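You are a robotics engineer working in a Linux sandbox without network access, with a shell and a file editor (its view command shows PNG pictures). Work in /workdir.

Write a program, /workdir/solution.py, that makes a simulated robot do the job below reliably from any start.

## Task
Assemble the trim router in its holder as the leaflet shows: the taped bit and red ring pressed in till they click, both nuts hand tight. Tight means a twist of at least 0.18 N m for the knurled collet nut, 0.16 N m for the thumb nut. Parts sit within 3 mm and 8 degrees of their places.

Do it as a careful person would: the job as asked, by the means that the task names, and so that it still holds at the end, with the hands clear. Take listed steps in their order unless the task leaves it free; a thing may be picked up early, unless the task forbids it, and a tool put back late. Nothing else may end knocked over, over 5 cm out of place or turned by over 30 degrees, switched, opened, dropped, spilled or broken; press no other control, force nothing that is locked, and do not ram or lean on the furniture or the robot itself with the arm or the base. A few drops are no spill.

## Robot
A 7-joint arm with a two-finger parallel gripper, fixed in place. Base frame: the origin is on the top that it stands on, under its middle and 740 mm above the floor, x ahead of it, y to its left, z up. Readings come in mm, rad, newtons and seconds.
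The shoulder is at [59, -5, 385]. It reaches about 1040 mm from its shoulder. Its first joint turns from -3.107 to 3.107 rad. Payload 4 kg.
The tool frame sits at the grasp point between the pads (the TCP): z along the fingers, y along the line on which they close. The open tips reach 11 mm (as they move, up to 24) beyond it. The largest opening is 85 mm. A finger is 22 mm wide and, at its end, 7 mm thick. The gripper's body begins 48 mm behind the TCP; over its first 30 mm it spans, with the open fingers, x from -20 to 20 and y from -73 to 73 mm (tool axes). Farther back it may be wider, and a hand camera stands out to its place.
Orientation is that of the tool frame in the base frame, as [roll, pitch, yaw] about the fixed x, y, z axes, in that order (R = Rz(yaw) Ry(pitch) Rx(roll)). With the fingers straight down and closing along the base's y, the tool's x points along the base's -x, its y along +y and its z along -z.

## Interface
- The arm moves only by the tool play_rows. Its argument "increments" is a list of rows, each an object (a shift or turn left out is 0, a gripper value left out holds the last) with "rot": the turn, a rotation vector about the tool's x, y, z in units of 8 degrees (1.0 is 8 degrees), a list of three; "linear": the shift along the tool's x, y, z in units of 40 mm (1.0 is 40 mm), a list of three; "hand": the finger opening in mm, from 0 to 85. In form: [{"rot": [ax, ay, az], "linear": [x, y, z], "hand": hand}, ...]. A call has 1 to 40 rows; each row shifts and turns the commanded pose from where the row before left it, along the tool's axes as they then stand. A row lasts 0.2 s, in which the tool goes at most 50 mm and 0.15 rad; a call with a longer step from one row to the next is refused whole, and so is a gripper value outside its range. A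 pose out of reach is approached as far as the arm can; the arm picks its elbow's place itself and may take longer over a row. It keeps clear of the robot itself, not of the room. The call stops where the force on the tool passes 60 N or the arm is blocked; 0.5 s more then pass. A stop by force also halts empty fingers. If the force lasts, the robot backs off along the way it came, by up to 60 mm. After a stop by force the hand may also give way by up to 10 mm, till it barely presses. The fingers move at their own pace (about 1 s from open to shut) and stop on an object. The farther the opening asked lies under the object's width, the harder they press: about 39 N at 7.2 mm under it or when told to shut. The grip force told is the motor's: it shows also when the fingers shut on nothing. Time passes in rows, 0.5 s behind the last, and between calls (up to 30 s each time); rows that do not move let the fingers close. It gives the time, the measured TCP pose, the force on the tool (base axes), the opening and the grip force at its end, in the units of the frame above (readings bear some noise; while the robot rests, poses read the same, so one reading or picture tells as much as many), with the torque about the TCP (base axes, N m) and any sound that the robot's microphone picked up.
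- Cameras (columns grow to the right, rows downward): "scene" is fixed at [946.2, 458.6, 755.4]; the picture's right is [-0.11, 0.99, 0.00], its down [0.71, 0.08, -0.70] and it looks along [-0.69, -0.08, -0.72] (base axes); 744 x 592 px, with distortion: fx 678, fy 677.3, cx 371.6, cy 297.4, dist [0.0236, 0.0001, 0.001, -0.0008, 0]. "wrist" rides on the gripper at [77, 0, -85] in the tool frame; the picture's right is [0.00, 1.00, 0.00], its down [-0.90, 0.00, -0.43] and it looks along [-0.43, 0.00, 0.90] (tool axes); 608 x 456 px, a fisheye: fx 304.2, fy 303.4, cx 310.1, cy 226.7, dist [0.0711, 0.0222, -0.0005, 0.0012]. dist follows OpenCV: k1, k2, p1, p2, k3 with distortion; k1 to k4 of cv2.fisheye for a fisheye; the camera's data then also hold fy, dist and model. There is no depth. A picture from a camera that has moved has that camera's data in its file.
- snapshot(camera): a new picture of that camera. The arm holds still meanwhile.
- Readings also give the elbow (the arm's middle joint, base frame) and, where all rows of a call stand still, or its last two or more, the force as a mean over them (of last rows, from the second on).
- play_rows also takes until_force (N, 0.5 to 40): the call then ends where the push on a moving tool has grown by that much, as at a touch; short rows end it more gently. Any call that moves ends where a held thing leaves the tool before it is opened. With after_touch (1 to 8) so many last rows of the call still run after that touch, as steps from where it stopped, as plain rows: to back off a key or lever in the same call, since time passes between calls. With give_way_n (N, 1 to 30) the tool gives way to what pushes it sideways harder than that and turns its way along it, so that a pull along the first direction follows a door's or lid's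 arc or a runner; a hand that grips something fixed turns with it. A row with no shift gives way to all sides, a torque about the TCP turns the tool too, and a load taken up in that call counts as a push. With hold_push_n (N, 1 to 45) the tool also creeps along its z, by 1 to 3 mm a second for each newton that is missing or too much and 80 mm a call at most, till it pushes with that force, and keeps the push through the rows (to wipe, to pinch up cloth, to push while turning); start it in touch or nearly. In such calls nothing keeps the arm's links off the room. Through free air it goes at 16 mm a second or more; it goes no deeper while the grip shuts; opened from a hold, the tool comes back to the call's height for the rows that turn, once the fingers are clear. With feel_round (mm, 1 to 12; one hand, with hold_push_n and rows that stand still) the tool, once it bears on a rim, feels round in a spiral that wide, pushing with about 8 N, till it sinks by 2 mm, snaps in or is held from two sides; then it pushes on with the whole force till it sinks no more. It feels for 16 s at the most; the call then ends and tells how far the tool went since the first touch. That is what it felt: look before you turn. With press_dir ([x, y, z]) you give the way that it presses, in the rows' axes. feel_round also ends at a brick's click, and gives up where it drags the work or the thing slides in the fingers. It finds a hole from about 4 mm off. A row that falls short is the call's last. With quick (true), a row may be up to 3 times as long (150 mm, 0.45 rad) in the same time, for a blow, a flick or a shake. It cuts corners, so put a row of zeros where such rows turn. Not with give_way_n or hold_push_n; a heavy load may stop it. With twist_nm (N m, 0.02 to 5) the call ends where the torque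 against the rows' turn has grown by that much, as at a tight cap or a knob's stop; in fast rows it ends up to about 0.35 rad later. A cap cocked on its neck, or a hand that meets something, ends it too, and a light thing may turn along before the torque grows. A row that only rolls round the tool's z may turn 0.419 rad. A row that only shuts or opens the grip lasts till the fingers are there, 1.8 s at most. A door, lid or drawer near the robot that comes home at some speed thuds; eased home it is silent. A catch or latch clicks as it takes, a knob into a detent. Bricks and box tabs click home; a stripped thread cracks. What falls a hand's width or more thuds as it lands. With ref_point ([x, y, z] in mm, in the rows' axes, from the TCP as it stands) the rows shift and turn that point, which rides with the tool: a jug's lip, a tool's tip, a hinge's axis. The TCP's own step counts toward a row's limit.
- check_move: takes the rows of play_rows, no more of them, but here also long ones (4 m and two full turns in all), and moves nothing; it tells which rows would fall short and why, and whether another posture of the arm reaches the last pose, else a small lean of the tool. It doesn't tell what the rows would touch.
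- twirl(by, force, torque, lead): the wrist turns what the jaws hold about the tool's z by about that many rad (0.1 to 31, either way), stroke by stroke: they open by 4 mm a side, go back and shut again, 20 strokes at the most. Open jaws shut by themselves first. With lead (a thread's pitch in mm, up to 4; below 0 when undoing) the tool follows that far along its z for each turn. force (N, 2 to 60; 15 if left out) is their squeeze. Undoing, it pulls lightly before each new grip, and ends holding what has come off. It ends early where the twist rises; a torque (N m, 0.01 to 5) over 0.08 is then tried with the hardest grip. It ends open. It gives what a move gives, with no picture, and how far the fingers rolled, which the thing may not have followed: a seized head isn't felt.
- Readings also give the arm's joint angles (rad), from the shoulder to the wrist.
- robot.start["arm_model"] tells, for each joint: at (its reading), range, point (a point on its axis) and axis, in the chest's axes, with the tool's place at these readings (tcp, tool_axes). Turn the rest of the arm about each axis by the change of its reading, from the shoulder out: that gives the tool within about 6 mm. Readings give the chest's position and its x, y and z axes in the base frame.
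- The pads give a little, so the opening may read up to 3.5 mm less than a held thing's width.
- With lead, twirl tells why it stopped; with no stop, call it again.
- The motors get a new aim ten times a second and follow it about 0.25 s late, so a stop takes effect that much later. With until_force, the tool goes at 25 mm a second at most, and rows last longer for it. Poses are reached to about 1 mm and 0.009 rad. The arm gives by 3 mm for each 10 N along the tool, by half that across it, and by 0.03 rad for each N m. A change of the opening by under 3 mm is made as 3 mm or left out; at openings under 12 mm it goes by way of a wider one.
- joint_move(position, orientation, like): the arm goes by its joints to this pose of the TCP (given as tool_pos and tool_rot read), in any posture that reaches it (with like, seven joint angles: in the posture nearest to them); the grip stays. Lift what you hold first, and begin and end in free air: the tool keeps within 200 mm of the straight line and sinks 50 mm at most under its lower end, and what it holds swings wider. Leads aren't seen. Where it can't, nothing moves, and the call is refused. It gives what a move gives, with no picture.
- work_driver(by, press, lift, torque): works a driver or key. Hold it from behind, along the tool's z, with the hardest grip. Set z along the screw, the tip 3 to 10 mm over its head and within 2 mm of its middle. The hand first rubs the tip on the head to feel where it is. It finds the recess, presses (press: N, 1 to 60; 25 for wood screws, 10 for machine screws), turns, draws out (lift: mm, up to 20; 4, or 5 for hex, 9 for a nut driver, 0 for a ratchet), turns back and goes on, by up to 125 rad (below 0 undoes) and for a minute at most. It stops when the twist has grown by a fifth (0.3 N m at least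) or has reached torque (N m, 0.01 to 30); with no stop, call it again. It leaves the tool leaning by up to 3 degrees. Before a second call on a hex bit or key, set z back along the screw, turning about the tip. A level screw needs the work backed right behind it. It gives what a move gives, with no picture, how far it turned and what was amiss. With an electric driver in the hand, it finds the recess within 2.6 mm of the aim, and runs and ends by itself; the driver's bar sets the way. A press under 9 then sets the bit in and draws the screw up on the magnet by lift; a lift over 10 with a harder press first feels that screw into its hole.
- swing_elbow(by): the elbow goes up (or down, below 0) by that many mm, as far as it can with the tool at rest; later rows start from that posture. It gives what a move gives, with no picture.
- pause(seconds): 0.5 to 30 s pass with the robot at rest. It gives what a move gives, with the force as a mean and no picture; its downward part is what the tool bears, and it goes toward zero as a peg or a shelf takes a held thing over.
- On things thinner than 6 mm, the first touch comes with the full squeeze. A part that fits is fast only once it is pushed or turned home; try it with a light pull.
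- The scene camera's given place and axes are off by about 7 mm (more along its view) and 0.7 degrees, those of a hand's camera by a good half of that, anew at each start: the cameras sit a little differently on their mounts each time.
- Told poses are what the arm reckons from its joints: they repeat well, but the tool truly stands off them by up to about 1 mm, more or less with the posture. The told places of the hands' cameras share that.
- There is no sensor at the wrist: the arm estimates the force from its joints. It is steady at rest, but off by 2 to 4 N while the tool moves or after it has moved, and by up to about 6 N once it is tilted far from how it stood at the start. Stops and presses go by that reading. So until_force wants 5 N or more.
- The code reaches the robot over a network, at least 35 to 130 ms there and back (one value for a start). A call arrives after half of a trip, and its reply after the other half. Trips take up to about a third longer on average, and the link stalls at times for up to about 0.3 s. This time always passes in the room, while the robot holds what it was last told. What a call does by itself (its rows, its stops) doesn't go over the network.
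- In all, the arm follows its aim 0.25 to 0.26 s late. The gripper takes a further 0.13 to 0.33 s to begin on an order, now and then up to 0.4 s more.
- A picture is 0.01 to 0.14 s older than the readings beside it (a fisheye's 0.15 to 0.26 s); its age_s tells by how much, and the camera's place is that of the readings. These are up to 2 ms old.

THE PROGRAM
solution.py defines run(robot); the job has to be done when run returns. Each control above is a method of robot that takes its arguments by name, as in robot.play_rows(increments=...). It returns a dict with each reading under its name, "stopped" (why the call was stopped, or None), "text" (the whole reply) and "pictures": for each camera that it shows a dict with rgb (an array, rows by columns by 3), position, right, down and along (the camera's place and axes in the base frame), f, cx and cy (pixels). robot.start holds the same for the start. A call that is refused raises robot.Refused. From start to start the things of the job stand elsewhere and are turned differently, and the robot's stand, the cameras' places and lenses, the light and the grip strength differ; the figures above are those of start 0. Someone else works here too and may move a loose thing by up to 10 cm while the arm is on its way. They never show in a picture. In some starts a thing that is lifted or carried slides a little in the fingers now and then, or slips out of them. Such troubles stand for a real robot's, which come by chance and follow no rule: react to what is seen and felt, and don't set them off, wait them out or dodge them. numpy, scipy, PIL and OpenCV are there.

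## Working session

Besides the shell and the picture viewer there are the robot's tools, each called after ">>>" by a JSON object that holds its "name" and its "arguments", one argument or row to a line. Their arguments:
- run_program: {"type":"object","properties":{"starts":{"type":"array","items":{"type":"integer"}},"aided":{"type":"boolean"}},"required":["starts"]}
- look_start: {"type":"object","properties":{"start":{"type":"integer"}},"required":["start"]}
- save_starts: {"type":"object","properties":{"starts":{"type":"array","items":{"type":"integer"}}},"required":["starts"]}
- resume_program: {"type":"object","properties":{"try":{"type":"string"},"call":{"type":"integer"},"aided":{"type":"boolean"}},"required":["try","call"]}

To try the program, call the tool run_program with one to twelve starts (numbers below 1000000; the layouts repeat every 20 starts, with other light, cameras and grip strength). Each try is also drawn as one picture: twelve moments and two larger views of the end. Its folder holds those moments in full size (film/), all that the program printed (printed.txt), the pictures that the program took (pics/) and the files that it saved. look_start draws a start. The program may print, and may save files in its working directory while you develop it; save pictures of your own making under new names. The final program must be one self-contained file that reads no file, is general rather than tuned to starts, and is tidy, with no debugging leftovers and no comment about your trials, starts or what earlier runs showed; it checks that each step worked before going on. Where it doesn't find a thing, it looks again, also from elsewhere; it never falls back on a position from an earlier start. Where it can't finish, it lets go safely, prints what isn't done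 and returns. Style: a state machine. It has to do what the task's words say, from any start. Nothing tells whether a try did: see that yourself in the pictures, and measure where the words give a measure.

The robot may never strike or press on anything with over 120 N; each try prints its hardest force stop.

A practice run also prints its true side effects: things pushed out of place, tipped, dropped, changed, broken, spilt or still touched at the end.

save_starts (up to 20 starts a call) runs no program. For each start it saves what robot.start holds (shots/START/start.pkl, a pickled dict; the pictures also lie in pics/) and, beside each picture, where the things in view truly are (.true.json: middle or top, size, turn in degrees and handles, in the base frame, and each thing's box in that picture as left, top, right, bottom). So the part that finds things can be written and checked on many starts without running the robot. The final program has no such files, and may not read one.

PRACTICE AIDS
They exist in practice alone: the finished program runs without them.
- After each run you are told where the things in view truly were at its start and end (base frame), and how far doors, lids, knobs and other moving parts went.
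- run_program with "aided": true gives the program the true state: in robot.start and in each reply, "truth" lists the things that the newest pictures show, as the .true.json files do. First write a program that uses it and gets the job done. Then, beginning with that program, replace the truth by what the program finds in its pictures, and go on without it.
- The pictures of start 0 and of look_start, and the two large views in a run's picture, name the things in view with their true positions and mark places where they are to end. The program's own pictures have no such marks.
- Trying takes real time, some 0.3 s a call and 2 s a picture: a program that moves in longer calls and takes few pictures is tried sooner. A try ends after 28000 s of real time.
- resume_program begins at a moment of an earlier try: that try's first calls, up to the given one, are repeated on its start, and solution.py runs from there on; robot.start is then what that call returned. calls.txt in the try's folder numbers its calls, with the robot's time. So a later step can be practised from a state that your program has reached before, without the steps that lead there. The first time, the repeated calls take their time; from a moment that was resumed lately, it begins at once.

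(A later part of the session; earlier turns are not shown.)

View /workdir/pics/a.png

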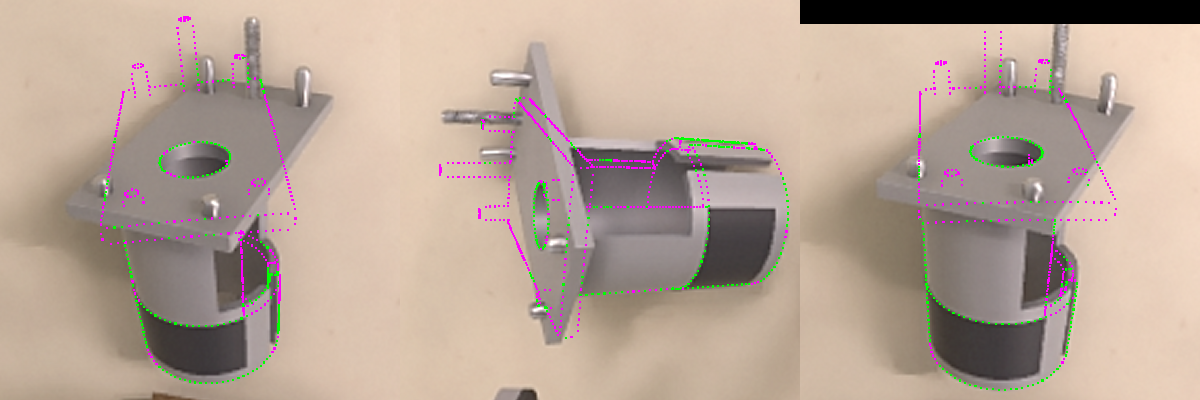

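```bash
cd /workdir; ls; wc -l src/*.py; cat src/a_shapes.py
```

```text
__pycache__
dev
kin.py
pics
runs
shots
solution.py
src
src_c5
src_c6
start0
tab.py
  329 src/a_shapes.py
  526 src/b_seeing.py
  275 src/c_arm.py
  298 src/d_parts.py
  254 src/e_bench.py
  331 src/f_job.py
 2013 total
"""Assembles the trim router in its holder, in the order of the leaflet.

The program knows the shapes of the parts and finds them by fitting their edges to
the pictures of the hand camera. A state machine takes each part through the same
round: find, pick up, carry, seat, fasten, inspect. Lengths are in mm, angles in rad,
poses are 4 x 4 matrices in the base frame unless said otherwise.
"""
import contextlib
import enum
import functools
import itertools
from dataclasses import dataclass, replace

import cv2
import numpy as np
from scipy.spatial.transform import Rotation

X, Y, Z = np.eye(3)
DEGREE = np.pi / 180


# ------------------------------------------------------------------------ poses

def frame(at=(0, 0, 0), turn=(0, 0, 0)):
    pose = np.eye(4)
    pose[:3, :3] = cv2.Rodrigues(np.array(turn, float))[0]
    pose[:3, 3] = at
    return pose


def turned(axis, angle):
    return frame(turn=np.multiply(axis, angle))


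def raised(pose, height):
    return frame(Z * height) @ pose


def inverse(pose):
    return np.linalg.inv(pose)


def placed(pose, points):
    return np.asarray(points, float) @ pose[:3, :3].T + pose[:3, 3]


def turn_of(pose):
    return Rotation.from_matrix(pose[:3, :3]).as_rotvec()


def yaw_of(pose):
    return np.arctan2(pose[1, 0], pose[0, 0])


def tilt_of(pose):
    return np.arccos(np.clip(pose[2, 2], -1, 1))


def wrapped(angle):
    return (angle + np.pi) % (2 * np.pi) - np.pi


def norm(vectors):
    return np.linalg.norm(vectors, axis=-1)


# ----------------------------------------------------------------------- shapes

def line_edge(start, end, step):
    start, end = np.asarray(start, float), np.asarray(end, float)
    length = norm(end - start)
    count = max(2, int(length / step))
    share = (np.arange(count)[:, None] + 1) / (count + 1)
    return start + share * (end - start), np.tile((end - start) / length, (count, 1))


def circle_edge(x, y, z, radius, step):
    angle = np.linspace(0, 2 * np.pi, max(10, int(2 * np.pi * radius / step)), endpoint=False)
    cos, sin, one = np.cos(angle), np.sin(angle), np.ones(len(angle))
    return np.c_[x + radius * cos, y + radius * sin, z * one], np.c_[-sin, cos, 0 * one]


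class Round:
    """A turned solid, given by (z, radius) pairs, with a bore and a slit toward -y."""

    def __init__(self, *outline, at=(0, 0), bore=0.0, slit=0.0, blunt=()):
        self.z, self.radius = np.array(outline, float).T
        self.at, self.bore, self.slit, self.blunt = np.array(at, float), bore, slit, blunt

    def distance(self, points):
        """About how far points lie outside; below zero inside."""
        x, y, z = points[..., 0] - self.at[0], points[..., 1] - self.at[1], points[..., 2]
        radius = np.hypot(x, y)
        outside = np.maximum(radius - np.interp(z, self.z, self.radius),
                             np.maximum(self.z[0] - z, z - self.z[-1]))
        if self.bore:
            outside = np.maximum(outside, self.bore - radius)
        if self.slit:
            outside = np.maximum(outside, -y * self.slit - np.abs(x))
        return outside

    def edges(self, eye, step):
        rims = [(z, r) for z, r in zip(self.z, self.radius) if r and z not in self.blunt]
        rims += [(z, self.bore) for z in self.z[[0, -1]] if self.bore]
        found = [circle_edge(*self.at, z, r, step) for z, r in rims]
        away = eye[:2] - self.at
        for i in range(len(self.z) - 1):
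            z, r = self.z[i:i + 2], self.radius[i:i + 2]
            cos = (r[0] + (r[1] - r[0]) / (z[1] - z[0]) * (eye[2] - z[0])) / max(norm(away), 1e-6)
            if abs(cos) < 1 and z[1] - z[0] > 2.5:
                for angle in np.arctan2(away[1], away[0]) + np.array([-1, 1]) * np.arccos(cos):
                    ends = np.c_[self.at + np.outer(r, [np.cos(angle), np.sin(angle)]), z]
                    found.append(line_edge(*ends, step))
        if self.slit:
            solid = [np.abs(p[:, 0] - self.at[0]) > (self.at[1] - p[:, 1]) * self.slit
                     for p, _ in found]
            found = [(p[keep], t[keep]) for (p, t), keep in zip(found, solid)]
            for side in (-self.slit, self.slit):
                corners = [np.r_[self.at + r * np.array([side, -1]) / np.hypot(side, 1), z]
                           for r, z in ((self.bore, self.z[0]), (self.bore, self.z[-1]),
                                        (self.radius[-1], self.z[-1]), (self.radius[0], self.z[0]))]
                found += [line_edge(corners[i - 1], corners[i], step / 2) for i in range(4)]
        return found

    def skin(self, step):
        levels = np.linspace(self.z[0], self.z[-1], 2 + int((self.z[-1] - self.z[0]) / step))
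        rings = [(z, np.interp(z, self.z, self.radius)) for z in levels]
        rings += [(z, (r + self.bore) / 2) for z, r in zip(self.z[[0, -1]], self.radius[[0, -1]])]
        return np.vstack([circle_edge(*self.at, z, r, step)[0] for z, r in rings])


class Slab:
    """A box, given by its ranges along x, y and z, with (x, y, radius) holes along z."""

    def __init__(self, x, y, z, holes=(), sharp=True):
        self.low, self.high = np.sort(np.array([x, y, z], float)).T
        self.holes, self.sharp = holes, sharp

    def distance(self, points):
        outside = np.maximum(self.low - points, points - self.high).max(axis=-1)
        for x, y, radius in self.holes:
            outside = np.maximum(outside, radius - np.hypot(points[..., 0] - x, points[..., 1] - y))
        return outside

    def edges(self, eye, step):
        if not self.sharp:
            return []
        corners = np.array(list(itertools.product(*zip(self.low, self.high))))
        found = [line_edge(corners[i], corners[i + bit], step)
                 for i in range(8) for bit in (1, 2, 4) if not i & bit]
        face = self.high[2] if eye[2] > self.high[2] else self.low[2]
        return found + [circle_edge(x, y, face, radius, step * 0.7) for x, y, radius in self.holes]

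    def skin(self, step):
        lines = [np.linspace(a, b, 2 + int((b - a) / step)) for a, b in zip(self.low, self.high)]
        grid = np.stack(np.meshgrid(*lines), axis=-1).reshape(-1, 3)
        return grid[((grid == self.low) | (grid == self.high)).any(axis=1)]


class Ramp(Slab):
    """A box whose face toward -y leans back by `slope` for each mm of height."""

    def __init__(self, x, y, z, slope):
        super().__init__(x, y, z, sharp=False)
        self.slope = slope

    def face(self, points):
        return self.low[1] + self.slope * points[..., 2]

    def distance(self, points):
        before = (self.face(points) - points[..., 1]) / np.hypot(1, self.slope)
        return np.maximum(super().distance(points), before)

    def skin(self, step):
        points = super().skin(step)
        points[:, 1] = np.maximum(points[:, 1], self.face(points))
        return np.unique(points, axis=0)


class Shape:
    """A union of solids. The first `painted` of them have the colour `paint`.

    `rests` are the turns, in degrees about x and y, in which it may come to rest.
    """

    def __init__(self, *solids, paint=None, painted=1, rests=((0, 0),), step=9):
        self.solids, self.paint, self.painted, self.rests = solids, paint, painted, rests
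        self.skin = np.vstack([solid.skin(step) for solid in solids])
        self.middle = (self.skin.min(axis=0) + self.skin.max(axis=0)) / 2
        self.radius = norm(self.skin - self.middle).max()
        self.face = solids[0].skin(step).mean(axis=0)

    def coat(self):
        """The painted solids alone."""
        return Shape(*self.solids[:self.painted], step=4)

    def attitudes(self):
        """The poses in which it may lie on the table, the one that it is laid out in first."""
        return [Body(self, frame(turn=np.r_[rest, 0] * DEGREE)).grounded().pose
                for rest in self.rests]

    def distance(self, points):
        return np.min([solid.distance(points) for solid in self.solids], axis=0)

    def edges(self, eye, step):
        """Points and tangents of the edges and outlines that an eye at this place may see."""
        found = [edge for solid in self.solids for edge in solid.edges(eye, step)]
        return np.vstack([points for points, _ in found]), np.vstack([way for _, way in found])


@dataclass(eq=False)
class Body:
    """A shape at a pose; `match` is the share of its edges that the pictures showed there."""
    shape: Shape
    pose: np.ndarray
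    match: float = 0.0

    @property
    def middle(self):
        return placed(self.pose, self.shape.middle)

    @property
    def skin(self):
        return placed(self.pose, self.shape.skin)

    @property
    def top(self):
        return self.skin[:, 2].max()

    @property
    def bottom(self):
        return self.skin[:, 2].min()

    def distance(self, points):
        return self.shape.distance(placed(inverse(self.pose), points))

    def spun(self, turn):
        """The body turned about its middle by a rotation vector."""
        return Body(self.shape, frame(self.middle, turn) @ frame(-self.middle) @ self.pose)

    def levelled(self, tilt=None):
        """The body turned to this tilt, or else to the nearest in which it can rest by itself."""
        now, hinge = tilt_of(self.pose), np.cross(Z, self.pose[:3, 2])
        if tilt is None:
            tilt = min(map(tilt_of, self.shape.attitudes), key=lambda rest: abs(rest - now))
        return self.spun(hinge / max(norm(hinge), 1e-9) * (tilt - now))

    def grounded(self):
        return Body(self.shape, raised(self.pose, -self.bottom))

    @property
    def askew(self):
        return abs(tilt_of(self.pose) - tilt_of(self.levelled().pose)) > 5 * DEGREE

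    def gap(self, others, floor=0.0):
        """The least distance to the other bodies and to a floor, told up to 30 mm."""
        skin = self.skin
        least = min(30.0, skin[:, 2].min() - floor)
        for other in others:
            near = norm(skin - other.middle) < other.shape.radius + least
            if near.any():
                least = min(least, other.distance(skin[near]).min(),
                            self.distance(other.skin).min())
        return least


def tip_reach(width):
    """How far the finger tips stand beyond the TCP at this opening."""
    return np.sqrt(57.5 ** 2 - (width / 2 - 5.5) ** 2) - 32.8


@functools.lru_cache(maxsize=None)
def hand_shape(width):
    """The gripper with its cameras and the wrist, in the tool frame."""
    tip, half = tip_reach(width), width / 2
    solids = [Slab((-20, 20), (-40, 40), (-92, -48)), Round((-310, 45), (-88, 45)),
              Slab((45, 108), (-18, 18), (-125, -84)), Slab((-62, -40), (-22, 22), (-126, -86)),
              Slab((40, 82), (-47, 47), (-178, -138))]
    for side in (-1, 1):
        solids += [Slab((-11, 11), side * (half + np.array([0, 7.5])), (tip - 38, tip)),
                   Slab((-9, 9), side * (half + np.array([5, 13])), (tip - 38, tip - 12)),
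                   Slab((-19, 19), side * (half + np.array([0, 20])), (tip - 55, tip - 34)),
                   Slab((-20, 20), side * np.array([max(half - 8, 0), max(half + 32, 65)]),
                        (-92, tip - 42 if half > 30 else tip - 52))]
    return Shape(*solids)


PIN_HOLES = ((-42, 19), (-42, -19), (38, 20), (38, -20), (38, 0))
ROLLING = ((0, 0), (0, 90), (0, 180))

HOLDER = Shape(Slab((-55, 55), (-55, 55), (0, 35),
                    [(x, y, 3.75) for x in (-44, 44) for y in (-44, 44)]), paint="wood")
MOTOR = Shape(Slab((-30, 30), (-30, 30), (6, 81), sharp=False),
              Round((81.2, 25), (132, 25), (137, 22), blunt=[132]),
              Round((137.1, 8.5), (162, 8.5), bore=6.25),
              Slab((-2.5, 2.5), (-28, -24.8), (81.2, 126.2)), paint="blue")
RIB = Shape(MOTOR.solids[3])
COLLET = Shape(Round((0, 5.75), (23.3, 5.75), bore=4.05), paint="brass", rests=ROLLING[:2])
COLLET_NUT = Shape(Round((0, 12.8), (15, 12.8), bore=8.8, blunt=[15]),
                   Round((15, 12.8), (18.3, 12.8), bore=4.6, blunt=[15]),
                   paint="black", painted=2, rests=ROLLING)
BIT = Shape(Round((29, 5.6), (31, 6.8), (39.3, 6.8), (46, 0), blunt=[31]),
            Round((0, 2.7), (1.5, 3.75), (25.5, 3.75), blunt=[1.5]),
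            Round((25.5, 3.2), (29, 3.2), blunt=[25.5, 29]), paint="red", rests=[(0, 84.3)])
COLLAR = Shape(Round((0, 29.55), (13.8, 29.55), bore=25.4, slit=0.135), paint="orange")
BASE = Shape(Slab((-51, 51), (-29, 29), (80, 86), [(-15.2, 0, 12)]),
             Round((0, 29.5), (34, 29.5), at=(-15.2, 0), bore=25.4, slit=0.135),
             Round((34, 29.3), (80, 29.3), at=(-15.2, 0), bore=25.4, slit=2, blunt=[34, 80]),
             *[Round((86, 3), (top - 1, 3), (top, 2), at=at, blunt=[86, top - 1])
               for at, top in zip(PIN_HOLES, (91.6, 91.6, 101, 101, 118))],
             paint="steel", painted=3, rests=[(0, 0), (90, 0), (-90, 0), (0, -85.5), (0, 65.4)])
PLATE = Shape(Slab((-51, 51), (-29, 29), (0, 6),
                   [(-15.1, 0, 16.1)] + [(x, y, 3.5) for x, y in PIN_HOLES]), paint="black")
RING = Shape(Round((0, 15.5), (6, 15.5), bore=8.9), paint="red")
FENCE = Shape(Slab((-12, 12), (-45, 45), (0, 14), [(0, y, 3.5) for y in (-20, 0, 20)]),
              paint="steel", rests=ROLLING[:2])
THUMB_NUT = Shape(Round((5, 13.5), (16, 13.5), bore=3.05), Round((0, 8), (5, 8), bore=3.05),
                  paint="brass", painted=2, rests=ROLLING)
BLOCK = Shape(Slab((-50, 50), (-20, 20), (0, 18), [(-25, 0, 4.4), (25, 0, 6.3)]), paint="wood")
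STAND = Shape(Slab((-120, 120), (-150, 230), (0, 105)), Round((0, 50), (450, 50), at=(60, 0)),
              Round((0, 40), (900, 40), at=(-70, 178)), step=40)
REST = Shape(Slab((-85, 85), (-20, 20), (0, 4)),
             *[Slab(rib, (-20, 20), (4, 16)) for rib in ((-72, -64), (-10, -2), (51, 69))],
             paint="wood")
LEAFLET_SLOPE = 0.572
LEAFLET = Shape(Ramp((-214, 214), (-4, 195), (0, 270), LEAFLET_SLOPE), step=25)
WALL = Shape(Slab((-900, 500), (0, 100), (0, 900)), step=200)
```

```bash
cd /workdir; cat src/d_parts.py
```

```text
# ------------------------------------------------------------------------ parts

LENGTHWISE, CROSSWISE = (0, np.pi), (np.pi / 2, -np.pi / 2)
ALL_ROUND = tuple(np.arange(24) * np.pi / 12)


@dataclass(eq=False)
class Part:
    """A part to be fitted.

    It belongs at `seat` in the frame of its `mate`. Counted from there, it first meets the mate
    at the height `entry` and has gone in far enough to be let go at the height `inside`.
    Without a mate, it is only to be moved out of the way.
    The pads take it across `width` at `pinch`, and their tips go `bite` mm lower; when it lies
    on its side, they take it at its round `waist`.
    `sides` is the number of turns in which it fits, 0 for a round part.
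    A part that clicks is pressed with the fingers `press` mm apart; a nut is tight at `twist`.
    Held where it should be in the fingers, it shows at least the share `match` of its edges.
    """
    name: str
    shape: Shape
    mate: str
    seat: tuple
    entry: float
    inside: float
    width: float
    pinch: tuple
    bite: float
    sides: int = 0
    grips: tuple = ALL_ROUND
    waist: tuple = None
    lies: bool = False
    press: float = None
    twist: float = None
    match: float = 0.4


STEPS = (
    Part("collet", COLLET, "motor", (0, 0, 144), 18, 9, 11.5, (0, 0, 19), 4.5, waist=(0, 0, 14)),
    Part("collet nut", COLLET_NUT, "motor", (0, 0, 152), 15, 6.5, 25.6, (0, 0, 10), 7.5,
         waist=(0, 0, 12), twist=0.18),
    Part("bit", BIT, "motor", (0, 0, 144), 26.5, 15, 13.6, (0, 0, 35), 5.5,
         waist=(0, 0, 35), lies=True, press=0),
    Part("collar", COLLAR, "motor", (0, 0, 81.2), 56, 41, 59.1, (0, 0, 11), 3, 1),
    Part("base", BASE, "motor", (15.2, 0, 95), 42, 2.5, 58, (-8, 0, 83), 6, 1, LENGTHWISE,
         waist=(-15.2, 0, 22), match=0.27),
    Part("sole plate", PLATE, "base", (0, 0, 86), 32, 2.5, 58, (0, 0, 3), 2, 1, LENGTHWISE),
    Part("ring", RING, "sole plate", (-15.1, 0, 0), 6, 7.5, 31, (0, 0, 3), 2.1, press=18),
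    Part("fence", FENCE, "base", (38, 0, 92), 26, 2.5, 24, (0, 0, 7), 5, 2, CROSSWISE),
    Part("thumb nut", THUMB_NUT, "fence", (0, 0, 14), 12, 8.5, 27, (0, 0, 10), 7.5,
         waist=(0, 0, 12), twist=0.16),
)

# The loose things, the easiest to tell first, with the heights at which they are laid out.
LOOSE = {
    "base": (BASE, 0), "collar": (COLLAR, 0), "sole plate": (PLATE, 16), "ring": (RING, 16),
    "block": (BLOCK, 0), "fence": (FENCE, 0), "thumb nut": (THUMB_NUT, 0),
    "collet nut": (COLLET_NUT, 0), "bit": (BIT, 0), "collet": (COLLET, 0),
}


def upright(body):
    return tilt_of(body.pose) < 5 * DEGREE


def on_side(body):
    return np.sin(tilt_of(body.pose)) > 0.85


def seats(part, mate):
    """The poses in which the part is assembled."""
    count = part.sides or 24
    return [mate.pose @ frame(part.seat, Z * 2 * np.pi * i / count) for i in range(count)]


# --------------------------------------------------------------------- planning

# Ways to take a part: the tool's lean and its skew to the part, in degrees, and its shift aside.
STRAIGHT = [(0, 0, 0)]
SLANTED = [(45, 0, 5), (-38, 0, -5)]
TURNING = list(itertools.product((54, -36, 14, -14), [0], (0, 4, -4, 7.5, -7.5)))
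AWKWARD = list(itertools.product((0, 8, -8, 14, -14, 20, -20, 26, -26, 34, -34, 45, -38),
                                 (0, 15, -15, 30, -30), (0, 4, -4, 7.5, -7.5)))
LEAST_HOLD = 3.6


@dataclass
class Plan:
    """How a part is to be moved from `start`: to its seat if `final`, else to a better place.

    `approach` and `grasp` are the tool in the part's frame before and after the fingers shut
    from `opening` to `width`.
    A plan without a grasp is to shove the part along the table.
    """
    start: np.ndarray
    approach: np.ndarray
    grasp: np.ndarray
    width: float
    opening: float
    room: float
    goal: np.ndarray = None
    final: bool = False


def grasp_at(point, heading, lean, aside, width):
    """The tool leant about its closing axis, with the end of its pads at this point."""
    return tool_pose(point, heading) @ turned(Y, lean) @ frame((aside, 0, -tip_reach(width)))


def bites(part, body, ways):
    """The ways that get hold of the part, the best first, each with the place for the pads' end."""
    point, found = placed(body.pose, part.waist if on_side(body) else part.pinch), []
    for lean, skew, aside in ways:
        rise = np.sin(lean * DEGREE)
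        depth = min(part.bite if upright(body) and not lean else 8,
                    point[2] - body.bottom - 0.9 - 11 * abs(rise) + aside * rise)
        hold = depth + (2.2 if on_side(body) else body.top - point[2])
        if hold > LEAST_HOLD:
            cost = abs(lean) + 1.5 * abs(skew) + 1.2 * abs(aside) - 5 * min(hold, 6)
            found.append((cost, lean * DEGREE, skew * DEGREE, aside, point - depth * Z))
    return [way[1:] for way in sorted(found, key=lambda way: way[0])]


def room_for(tool, width, obstacles, rise=60):
    """The hand's room on the way down to a tool pose; below zero if it can't get there."""
    hand = hand_shape(round(width))
    if not (reachable(tool) and reachable(raised(tool, rise))) or Body(hand, tool).bottom < 0.3:
        return -1.0
    return min(Body(hand, raised(tool, height)).gap(obstacles, floor=-30)
               for height in np.linspace(2, rise, 4))


def pick_ups(part, body, obstacles, ways):
    """Plans, still without a goal, that get the fingers round the part as it stands or lies."""
    level = body.levelled()
    obstacles = [other for other in obstacles if other.top > body.bottom + 2.5]
    if not on_side(level):
        headings = yaw_of(level.pose) + np.array(part.grips)
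    elif part.waist:
        headings = np.arctan2(level.pose[1, 2], level.pose[0, 2]) + np.array(LENGTHWISE)
    else:
        return
    for lean, skew, aside, point in bites(part, level, ways):
        span = part.width / np.cos(skew) + 30 * np.tan(abs(skew))
        if span > 78 or (skew and len(headings) > 2):
            continue
        plans = []
        for heading in headings:
            grasp, approach = (inverse(level.pose) @ grasp_at(point, way, lean, aside, part.width)
                               for way in (heading, heading + skew))
            if Body(hand_shape(round(span)), body.pose @ approach).gap(obstacles, -30) < 0:
                continue
            for opening in (min(span + 14, 85), span + 7):
                room = room_for(body.pose @ approach, opening, obstacles)
                if room > 1.5 and room_for(body.pose @ approach, opening, [body]) > 1:
                    plans.append(Plan(body.pose, approach, grasp, part.width, opening, room))
                    break
        yield from sorted(plans, key=lambda plan: -min(plan.room, 12))


def plan_seating(part, body, mate, obstacles):
    """The best plan that takes the part straight to its seat, or None."""
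    if mate is None or body.askew or not (upright(body) or part.lies):
        return None
    options = []
    for plan in pick_ups(part, body, obstacles, STRAIGHT if upright(body) else SLANTED):
        first = stance_of(body.pose @ plan.approach)
        for goal in seats(part, mate) if plan.grasp[2, 2] < 0 else ():
            tool = goal @ plan.grasp
            if reachable(tool) and reachable(raised(tool, part.entry + 40)):
                last, wrist = stance_of(tool), placed(tool, -HAND * Z)
                elbowroom = min(250, *(other.distance(wrist) for other in obstacles))
                cost = (0.5 * abs(first[5]) + abs(last[5]) + 0.3 * abs(first[5] - last[5])
                        + abs(last[1] - 480) / 100 - min(plan.room, 15) / 4 - elbowroom / 80
                        + 3 * abs(plan.grasp[0, 0]) * (part.shape is COLLAR))
                options.append((cost, replace(plan, goal=goal, final=True)))
    axis = mate.pose[:2, 3]
    around = [other for other in obstacles if norm(other.pose[:2, 3] - axis) > 60]
    for _, plan in sorted(options, key=lambda option: option[0]):
        if room_for(plan.goal @ plan.grasp, plan.opening, around, part.entry + 40) > 10:
            return plan
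    return None


def quarter_turns(part, body, obstacles):
    """Ways to turn a toppled part a quarter toward upright: a pick-up and the part so turned."""
    level = body.levelled()
    for plan in pick_ups(part, body, obstacles, TURNING):
        for hinge in np.outer((1, -1), (level.pose @ plan.grasp)[:3, 1]):
            goal = level.spun(hinge * np.pi / 2).levelled().grounded()
            tool = goal.pose @ plan.grasp
            if (tilt_of(goal.pose) < tilt_of(level.pose) - 1 and tool[2, 2] < -0.5
                    and Body(hand_shape(round(part.width)), tool).bottom > 0.5):
                yield plan, goal


def handy(part, body, mate, obstacles):
    """Whether the fingers would have ample room to seat the part from here, or to turn it up."""
    if not (upright(body) or part.lies):
        return any(plan.room > 5 for plan, _ in quarter_turns(part, body, obstacles))
    yaws = (-0.15, 0.15) if part.lies else (0,)
    plans = (plan_seating(part, body.spun(Z * yaw), mate, obstacles) for yaw in yaws)
    return all(plan and plan.room > 10 for plan in plans)


def plan_set_down(part, level, plan, mate, obstacles, spots):
    """The plan completed by a spot from which the work on the part can go on, or None.

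    `level` is the part as it is to lie, apart from its place and yaw. Without a `mate`, any free
    spot will do.
    """
    attitude = frame(-level.middle * (1, 1, 0)) @ level.grounded().pose
    centre = np.mean(spots, axis=0)
    spots = sorted(spots, key=lambda spot: norm((spot - level.middle)[:2]) + norm(spot - centre)
                   + 2 * abs(norm((spot - SHOULDER)[:2]) - 500))
    free = [spot for spot in spots
            if min(other.distance(spot + 5 * Z) for other in obstacles) > part.shape.radius + 22]
    for spot in free[::3] + free[1::3] + free[2::3]:
        goals = [frame(spot, Z * yaw) @ attitude for yaw in np.arange(12) * np.pi / 6]
        for goal in sorted(goals, key=lambda goal: abs(stance_of(goal @ plan.grasp)[5])):
            if room_for(goal @ plan.grasp, plan.opening, obstacles) > 10 and (
                    mate is None or handy(part, Body(part.shape, goal), mate, obstacles)):
                return replace(plan, goal=goal, final=False)
    return None


def plan_tipping(part, body, obstacles, spots):
    """A plan to take a flat part that stands on edge by its faces and tip it over, or None."""
    if part.waist or not on_side(body):
        return None
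    width, facing = np.ptp(part.shape.skin[:, 2]), np.arctan2(body.pose[1, 2], body.pose[0, 2])
    for side, angle in itertools.product(CROSSWISE, (42 * DEGREE, -42 * DEGREE)):
        tool = grasp_at(np.r_[body.middle[:2], body.top - 7], facing + side, 0, 0, width)
        grasp, room = inverse(body.pose) @ tool, room_for(tool, width + 10, obstacles)
        plan = Plan(body.pose, grasp, grasp, width, width + 10, room)
        tipped = body.spun(tool[:3, 0] * angle)
        if room > 1.5 and (plan := plan_set_down(part, tipped, plan, None, obstacles, spots)):
            return plan
    return None


def shovers(body, heading, level):
    """Tool poses with the tips of the shut fingers at this level, just behind or over the body."""
    way, across = placed(turned(Z, heading), [X, Y])
    met, behind = body.skin[np.abs(body.skin[:, 2] - level - 6) < 9], level < body.top
    middle = (met.min(axis=0) + met.max(axis=0)) / 2
    asides = (np.outer((0, 1, -1), across * min(np.ptp(met @ across) / 4, 6)) if behind
              else np.outer((0, 4, 8), way))
    leans = [placed(turned(Z, i * np.pi / 4), X * lean * DEGREE)
             for lean, count in ((0, 1), (14, 8 * behind), (28, 8 * behind)) for i in range(count)]
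    turns = sorted(range(24), key=lambda turn: min(turn % 6, -turn % 6))
    for lean, turn, aside in itertools.product(leans, turns, asides):
        tool = tool_pose((0, 0, 0), heading + turn * np.pi / 12, lean)
        hand = Body(hand_shape(0), tool)
        tips = hand.skin[hand.skin[:, 2] < hand.bottom + 15]
        at = middle + aside - (tips.min(axis=0) + tips.max(axis=0)) / 2
        if behind:
            at += way * ((met @ way).min() - ((tips + at) @ way).max() - 3)
        yield frame(np.r_[at[:2], level - hand.bottom]) @ tool


def plan_shove(part, body, obstacles, spots):
    """A plan to shove the part along the table to where the fingers get round it, or None.

    A part that leans is shoved at its top, so that it falls flat. Where the fingers don't get
    behind a part, they draw it along from above.
    """
    levels = (body.top - 4 if body.askew else body.bottom + 1.5, body.top + 1.5)
    flat = body.levelled(None if part.waist else 0).grounded()
    tight = min(body.gap(obstacles, -30) - 1, 3)
    for level, length, heading in itertools.product(levels, (25, 45, 75, 110), ALL_ROUND):
        shifts = [frame(placed(turned(Z, heading), far * X)) for far in np.linspace(0, length, 6)]
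        end = Body(part.shape, shifts[-1] @ flat.pose)
        if (any(Body(part.shape, shift @ body.pose).gap(obstacles, -30) < tight for shift in shifts)
                or norm((spots - end.middle)[:, :2]).min() > 40 or end.gap(obstacles, -30) < tight
                or all(plan.room < 6 for plan in pick_ups(part, end, obstacles, AWKWARD[:75:15]))):
            continue
        for tool in shovers(body, heading, level):
            if (all(room_for(shift @ tool, 0, obstacles) > 2 for shift in shifts)
                    and room_for(tool, 0, [body]) > 1):
                goal = shifts[-1] @ body.pose
                return Plan(body.pose, inverse(body.pose) @ tool, None, 0, 0, 0, goal)
    return None


def plan_move(part, body, mate, obstacles, spots):
    """A plan for the part's next move, to its seat or else to a better place; or None."""
    level = body.levelled()
    toppled = not (upright(level) or part.lies)
    turns = itertools.islice(quarter_turns(part, body, obstacles), 8 * toppled)
    shifts = itertools.islice(pick_ups(part, body, obstacles, AWKWARD), 12)
    moves = itertools.chain(turns, ((first, level) for first in shifts))
    set_downs = (plan_set_down(part, goal, first, mate, obstacles, spots) for first, goal in moves)
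    return (plan_seating(part, body, mate, obstacles) or next(filter(None, set_downs), None)
            or plan_tipping(part, body, obstacles, spots)
            or plan_shove(part, body, obstacles, spots))
```

```bash
cd /workdir; cat src/e_bench.py src/f_job.py | head -330
```

```text
# ------------------------------------------------------------------------ bench

class Bench:
    """What stands where, as the cameras have shown it. `fitted` names what the router holds."""

    def __init__(self, arm):
        self.arm = arm
        self.things = {"stand": Body(STAND, np.eye(4))}
        self.fitted = ["motor"]
        self.spots, self.last_seen = [], {}

    def but(self, *names):
        return [body for name, body in self.things.items() if name not in names]

    @property
    def axis(self):
        return self.things["motor"].pose[:3, 3]

    @property
    def top(self):
        return max(self.things[name].top for name in self.fitted)

    def swung(self, yaw):
        """A turn about the motor's axis."""
        return frame(self.axis, Z * yaw) @ frame(-self.axis)

    def view(self, point, distance, offset, through=(), facing=None):
        """A picture of a point from `distance` mm behind it, with the TCP `offset` mm aside.

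        The things named in `through` and those at the point may stand in the line of sight.
        """
        arm, azimuth, options = self.arm, bearing(point), []
        screens = [body for body in self.but(*through) if body.distance(point) > 5]
        outward = np.array([np.sin(azimuth), -np.cos(azimuth), 0])
        leans, rolls = (0, 15, -15, 30, -30, 42), range(-150, 151, 15)
        for lean, roll, farther in itertools.product(leans, rolls, (0, 40, 90, 150)):
            pose = tool_pose(point, azimuth + roll * DEGREE, outward * lean * DEGREE)
            if facing is None:
                swing = abs(roll * DEGREE - arm.joints[6]) + 0.3 * abs(roll * DEGREE)
            else:
                swing = 2 * abs(wrapped(azimuth + roll * DEGREE - facing))
            options.append((swing + abs(lean) / 8 + farther / 12,
                            pose @ frame((offset, 0, -distance - farther))))
        poses = (pose for _, pose in sorted(options, key=lambda option: option[0])
                 if reachable(pose, 0.3) and arm.hand(pose, 85).gap(self.but()) > 14
                 and in_sight(point, placed(pose, CAMERA), screens))
        for pose in itertools.islice(poses, 0, 30, 5):
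            with contextlib.suppress(NoWay):
                arm.travel(pose, self.but())
                arm.set_hand(85)
                return arm.shot()
        raise NoWay("there is no place to look from")

    def looks_for_holder(self):
        """Pictures that may show the holder: those at hand, then with the hand turned round."""
        arm = self.arm
        yield [Shot(picture) for picture in arm.robot.start["pictures"].values()]
        here = stance_of(arm.pose)
        for roll, lean in itertools.product((0, 1.2, 2.4, -1.2, -2.4), (0, 25 * DEGREE)):
            heading = here[0] + roll
            stance = np.r_[here[:3], -lean * np.sin(heading), lean * np.cos(heading), roll]
            if reachable(pose_of(stance)) and arm.gap(pose_of(stance), self.but()) > 20:
                arm.travel(pose_of(stance), self.but())
                yield [arm.shot(), Shot(arm.robot.snapshot(camera="scene")["pictures"]["scene"])]

    def place_motor(self, holder):
        self.things.update(holder=holder, motor=Body(MOTOR, holder.pose))
        self.arm.open_side = bearing(self.axis)

    def circle(self):
        """Pictures from all round the motor: six from high up, then four from close by."""
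        arm, shots, sure = self.arm, [], False
        side = DEGREE * np.copysign(1, arm.joints[6])
        stations = [(roll, 110, 300) for roll in (140, 85, 30, -30, -85, -140)]
        stations += [(-100, -76, 215), (-30, 25, 205), (40, -76, 215), (110, 25, 205)]
        for roll, offset, height in stations:
            heading = bearing(self.axis) + side * roll
            at = self.axis + offset * np.array([np.cos(heading), np.sin(heading), 0]) + height * Z
            pose = tool_pose(at, bearing(at) + side * roll)
            if arm.gap(pose, self.but()) > 15 and (sure or offset > 100):
                arm.travel(pose, self.but())
                shots.append(arm.shot())
                if not sure and (sure := find_holder(shots[-1:])):
                    self.place_motor(sure)
        if not sure:
            raise Setback("the motor is not where it seemed to be")
        return shots

    def survey(self):
        """Finds the motor, sets the hand camera right by it, and finds all the rest."""
        holder = next(filter(None, map(find_holder, self.looks_for_holder())), None)
        if holder is None:
            raise Setback("the motor is not to be seen")
        self.place_motor(holder)
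        shots = self.circle()
        self.place_motor(find_holder(shots))
        holder, motor = self.things["holder"], self.things["motor"]
        mount = calibrate(shots, holder, motor)
        if min(holder.match, motor.match) < 0.45:
            raise Setback("the pictures of the motor don't agree")
        self.arm.mount = mount
        ribs = [fit(Body(RIB, motor.pose @ turned(Z, i * np.pi / 2)), shots, (1, 1, 0, 0, 0, 0),
                    [Body(Shape(*MOTOR.solids[:3]), motor.pose)]) for i in range(4)]
        quarters = np.argmax([rib.match for rib in ribs])
        self.things["motor"] = fit(Body(MOTOR, motor.pose @ turned(Z, quarters * np.pi / 2)), shots,
                                   (1, 1, 0, 0, 0, 0.03))
        if leaflet := find_leaflet(shots, self.axis):
            self.things["leaflet"] = leaflet
        for name, (shape, level) in LOOSE.items():
            attitude = raised(shape.attitudes[0], level)
            if body := detect(shape, attitude, shots, self.axis, 500, self.but(name)):
                self.things[name] = body
        for name in LOOSE:
            if name not in self.things and not self.look_for(name, self.axis) and name != "block":
                raise Impasse(f"the {name} is not to be seen")
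        self.add_rest(shots)
        self.mark_out()

    def add_rest(self, shots):
        """Finds the rest, which lies lengthwise under the sole plate."""
        plate = self.things["sole plate"]
        if plate.pose[2, 3] > 10:
            rests = [Body(REST, plate.pose @ turned(Z, yaw) @ frame((x, 0, -16)))
                     for yaw in LENGTHWISE for x in range(18, 43, 4)]
            self.things["rest"] = best_fit(rests, shots[:6], (3, 1, 0, 0, 0, 0), self.but("rest"))

    def mark_out(self):
        """Takes the table to be no larger than what stands on it, with a wall right behind."""
        standing = self.but("stand", "wall", "leaflet")
        hull = cv2.convexHull(np.vstack([body.skin[:, :2] for body in standing]).astype(np.float32))
        grid = self.axis[:2] + np.array(list(itertools.product(range(-500, 500, 25), repeat=2)))
        self.spots = [np.r_[at, 0] for at in grid if cv2.pointPolygonTest(hull, at, True) > 20]
        if leaflet := self.things.get("leaflet"):
            sides = [self.things["holder"].pose @ turned(Z, i * np.pi / 2) for i in range(4)]
            axes = max(sides, key=lambda side: side[:3, 1] @ leaflet.pose[:3, 1])
            skins = placed(inverse(axes), np.vstack([body.skin for body in [leaflet, *standing]]))
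            self.things["wall"] = Body(WALL, axes @ frame(skins[:, 1].max() * Y))

    def lose(self, name, place):
        self.things.pop(name, None)
        self.last_seen[name] = place

    def examine(self, name):
        """Looks at a thing from three sides to learn how it lies. False if it isn't there."""
        shape, place, shots = self.things[name].shape, self.things[name].middle, []
        for roll, offset in ((-1.3, 10), (0, -65), (1.3, 10)):
            with contextlib.suppress(NoWay):
                facing = bearing(place) + roll
                shots.append(self.view(place, 65 + shape.radius, offset, [name], facing))
        self.lose(name, place)
        if len(shots) > 1 and (body := settle(shape, shots, place, self.but())):
            self.things[name] = body
        return name in self.things

    def look_for(self, name, place):
        """Finds a loose thing anew from high up: round this place first, then all over."""
        self.lose(name, place)
        around = [self.axis + placed(turned(Z, bearing(self.axis) + i * np.pi / 3), 230 * X)
                  for i in range(6)]
        tried = []
        for centre in [place * (1, 1, 0), *sorted(around, key=lambda other: norm(other - place))]:
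            try:
                shots = [self.view(centre, 250, offset, self.things, bearing(centre) + roll)
                         for roll, offset in ((-1.4, 20), (0, -60), (1.4, 20))]
            except NoWay:
                continue
            new = (body for body in traces(LOOSE[name][0], shots, centre, 280, self.but())
                   if norm((body.middle - self.axis)[:2]) < 450
                   and all(norm(body.middle - other) > 30 for other in tried))
            for body in itertools.islice(new, 3):
                tried.append(body.middle)
                self.things[name] = body
                if self.examine(name):
                    return True
        self.lose(name, place)
        return False

    def keep_track(self, shot, but):
        """Finds the loose things again that this picture misses in their places; True if any."""
        missed = []
        for name in (LOOSE.keys() & self.things.keys()) - {*self.fitted, but}:
            body, others = self.things[name], self.but(name)
            if (shot.pixel_size(body.middle) < 1.1 and in_view(body, shot, others) > 0.8
                    and paint_share(body, [shot], others) < 0.15):
                missed.append(name)
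        for name in missed:
            self.look_for(name, self.things[name].middle)
        return bool(missed)

    def follow_turn(self, shots):
        """Measures the router again, whose pieces have some play about the motor's axis."""
        name = next(name for name in ("sole plate", "base", "motor") if name in self.fitted)
        body = self.things[name]
        yaws = [0] if name == "motor" else np.arange(-7.5, 8, 2.5) * DEGREE
        best = best_fit([Body(body.shape, self.swung(yaw) @ body.pose) for yaw in yaws], shots,
                        (1, 1, 0, 0, 0, 0.03), self.but(name))
        if best.match > 0.3:
            change = best.pose @ inverse(body.pose)
            for other in [name] if name == "motor" else self.fitted[self.fitted.index("base"):]:
                self.things[other].pose = change @ self.things[other].pose

    def gauge(self, part, side):
        """How high a part stands over its seat; infinite if it isn't there, or sits awry.

        `side` turns the place to look from round the motor.
        """
        body, router = self.things[part.name], [*self.fitted, part.name]
        point = np.r_[body.middle[:2], max(self.top, body.top)]
        facing = yaw_of(self.things["motor"].pose) - np.pi / 2 + side
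        shots = [self.view(point, 45, 20, router, facing), self.view(point, 50, -50, router)]
        self.follow_turn(shots)
        seat = min(seats(part, self.things[part.mate]),
                   key=lambda pose: norm(turn_of(inverse(pose) @ body.pose)))
        spread, others = (1, 1, 2, 0.03, 0.03, 0.03 * bool(part.sides)), self.but(part.name)
        poses = [raised(seat, height) for height in np.arange(0, part.entry + 3, 2.5)]
        poses += [self.swung(yaw * DEGREE) @ seat for yaw in (-3, 3) if part.sides]
        body = best_fit([Body(part.shape, pose) for pose in poses], shots, spread, others)
        self.things[part.name] = body
        miss = body.middle - placed(seat, part.shape.middle)
        least = 0.56 if part.shape is PLATE else 0.48  # The bare base has the plate's outline.
        seen = body.match * min(1, 5 * paint_share(body, shots, others)) > least
        straight = norm(miss[:2]) < 2.8 and norm(turn_of(inverse(seat) @ body.pose)) < 6 * DEGREE
        return miss[2] if seen and straight else np.inf

    def measure(self, part):
        """A close picture of a loose part, which is found in it; None if it isn't there."""
        body = self.things[part.name]
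        shot = self.view(placed(body.pose, part.pinch), 100 if part.shape is BASE else 85, -65,
                         [part.name])
        others = self.but(part.name)
        attitude = frame(-body.pose[:3, 3] * (1, 1, 0)) @ body.pose
        there = search(part.shape, [body.pose], shot, 6, resting_spread(part, body), others)
        near = detect(part.shape, attitude, [shot], body.middle, part.shape.radius + 45, others)
        if near is None and there.match < 0.55:
            return None
        body = near if near and near.match > there.match else there
        if part.shape.rests is ROLLING and body.pose[:3, 2] @ there.pose[:3, 2] < 0:
            body = body.spun(Z * np.pi)  # One picture does not tell a lying nut's ends apart.
        if part.shape is COLLAR:
            body = turned_to_slit(body, [shot])
        self.things[part.name] = fit(body, [shot], resting_spread(part, body), others)
        return shot


def in_sight(point, eye, bodies):
    sight = np.linspace(point, eye, 40)[4:]
    return all(body.distance(sight).min() > 5 for body in bodies)


def resting_spread(part, body):
    """How a part that rests on something may differ from its estimate."""
    return 4, 4, 0.4, 0, 0, 0.1 * bool(part.sides or not upright(body))


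# ---------------------------------------------------------------- state machine

SETBACKS_PER_STEP = 12
STATES_PER_STEP = 90
HOME = 2.4
TWIST_MARGIN = 0.16
PRESS_LIMIT = 52.0


class State(enum.Enum):
    SURVEY = "survey"
    FIND = "find"
    MAKE_ROOM = "make_room"
    SHOVE = "shove"
    PICK = "pick"
    SET_DOWN = "set_down"
    CARRY = "carry"
    SEAT = "seat"
    INSPECT = "inspect"
    PRESS = "press"
    TIGHTEN = "tighten"
    RECOVER = "recover"
    FINISH = "finish"


class Job:
    """The state machine. Each state is a method that returns the next state.

    The part in hand is `disturbed` once it may no longer lie as it was laid out, `engaged` once
    it has clicked or been turned onto its thread, so that it must not be pulled at, and
    `fastened` once it has been pressed home or is tight.
    """

    def __init__(self, robot):
        self.robot, self.arm = robot, Arm(robot)
        self.bench = Bench(self.arm)
        self.todo = list(STEPS)
        self.plan = self.close_up = None
        self.disturbed = self.engaged = self.fastened = False
        self.setbacks = self.moves = 0

    @property
    def part(self):
        return self.todo[0]

    @property
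    def body(self):
        return self.bench.things[self.part.name]

    @property
    def mate(self):
        return self.bench.things.get(self.part.mate)

    def run(self):
        state = State.SURVEY
        while state is not None:
            try:
                self.moves += 1
                state = getattr(self, state.value)()
            except (Setback, self.robot.Refused) as trouble:
                print(f"{self.part.name}, {state.value}: {trouble}")
                self.setbacks += getattr(trouble, "weight", 1)
                state = State.RECOVER
            if state and (self.setbacks > SETBACKS_PER_STEP or self.moves > STATES_PER_STEP):
                state = State.FINISH

    def tool_for(self, height):
        """The tool's pose that holds the part this high above the plan's goal."""
        return raised(self.plan.goal, height) @ inverse(self.arm.load.pose)

    def height(self):
        return self.arm.held().middle[2] - placed(self.plan.goal, self.part.shape.middle)[2]

    def let_go(self, pose):
```

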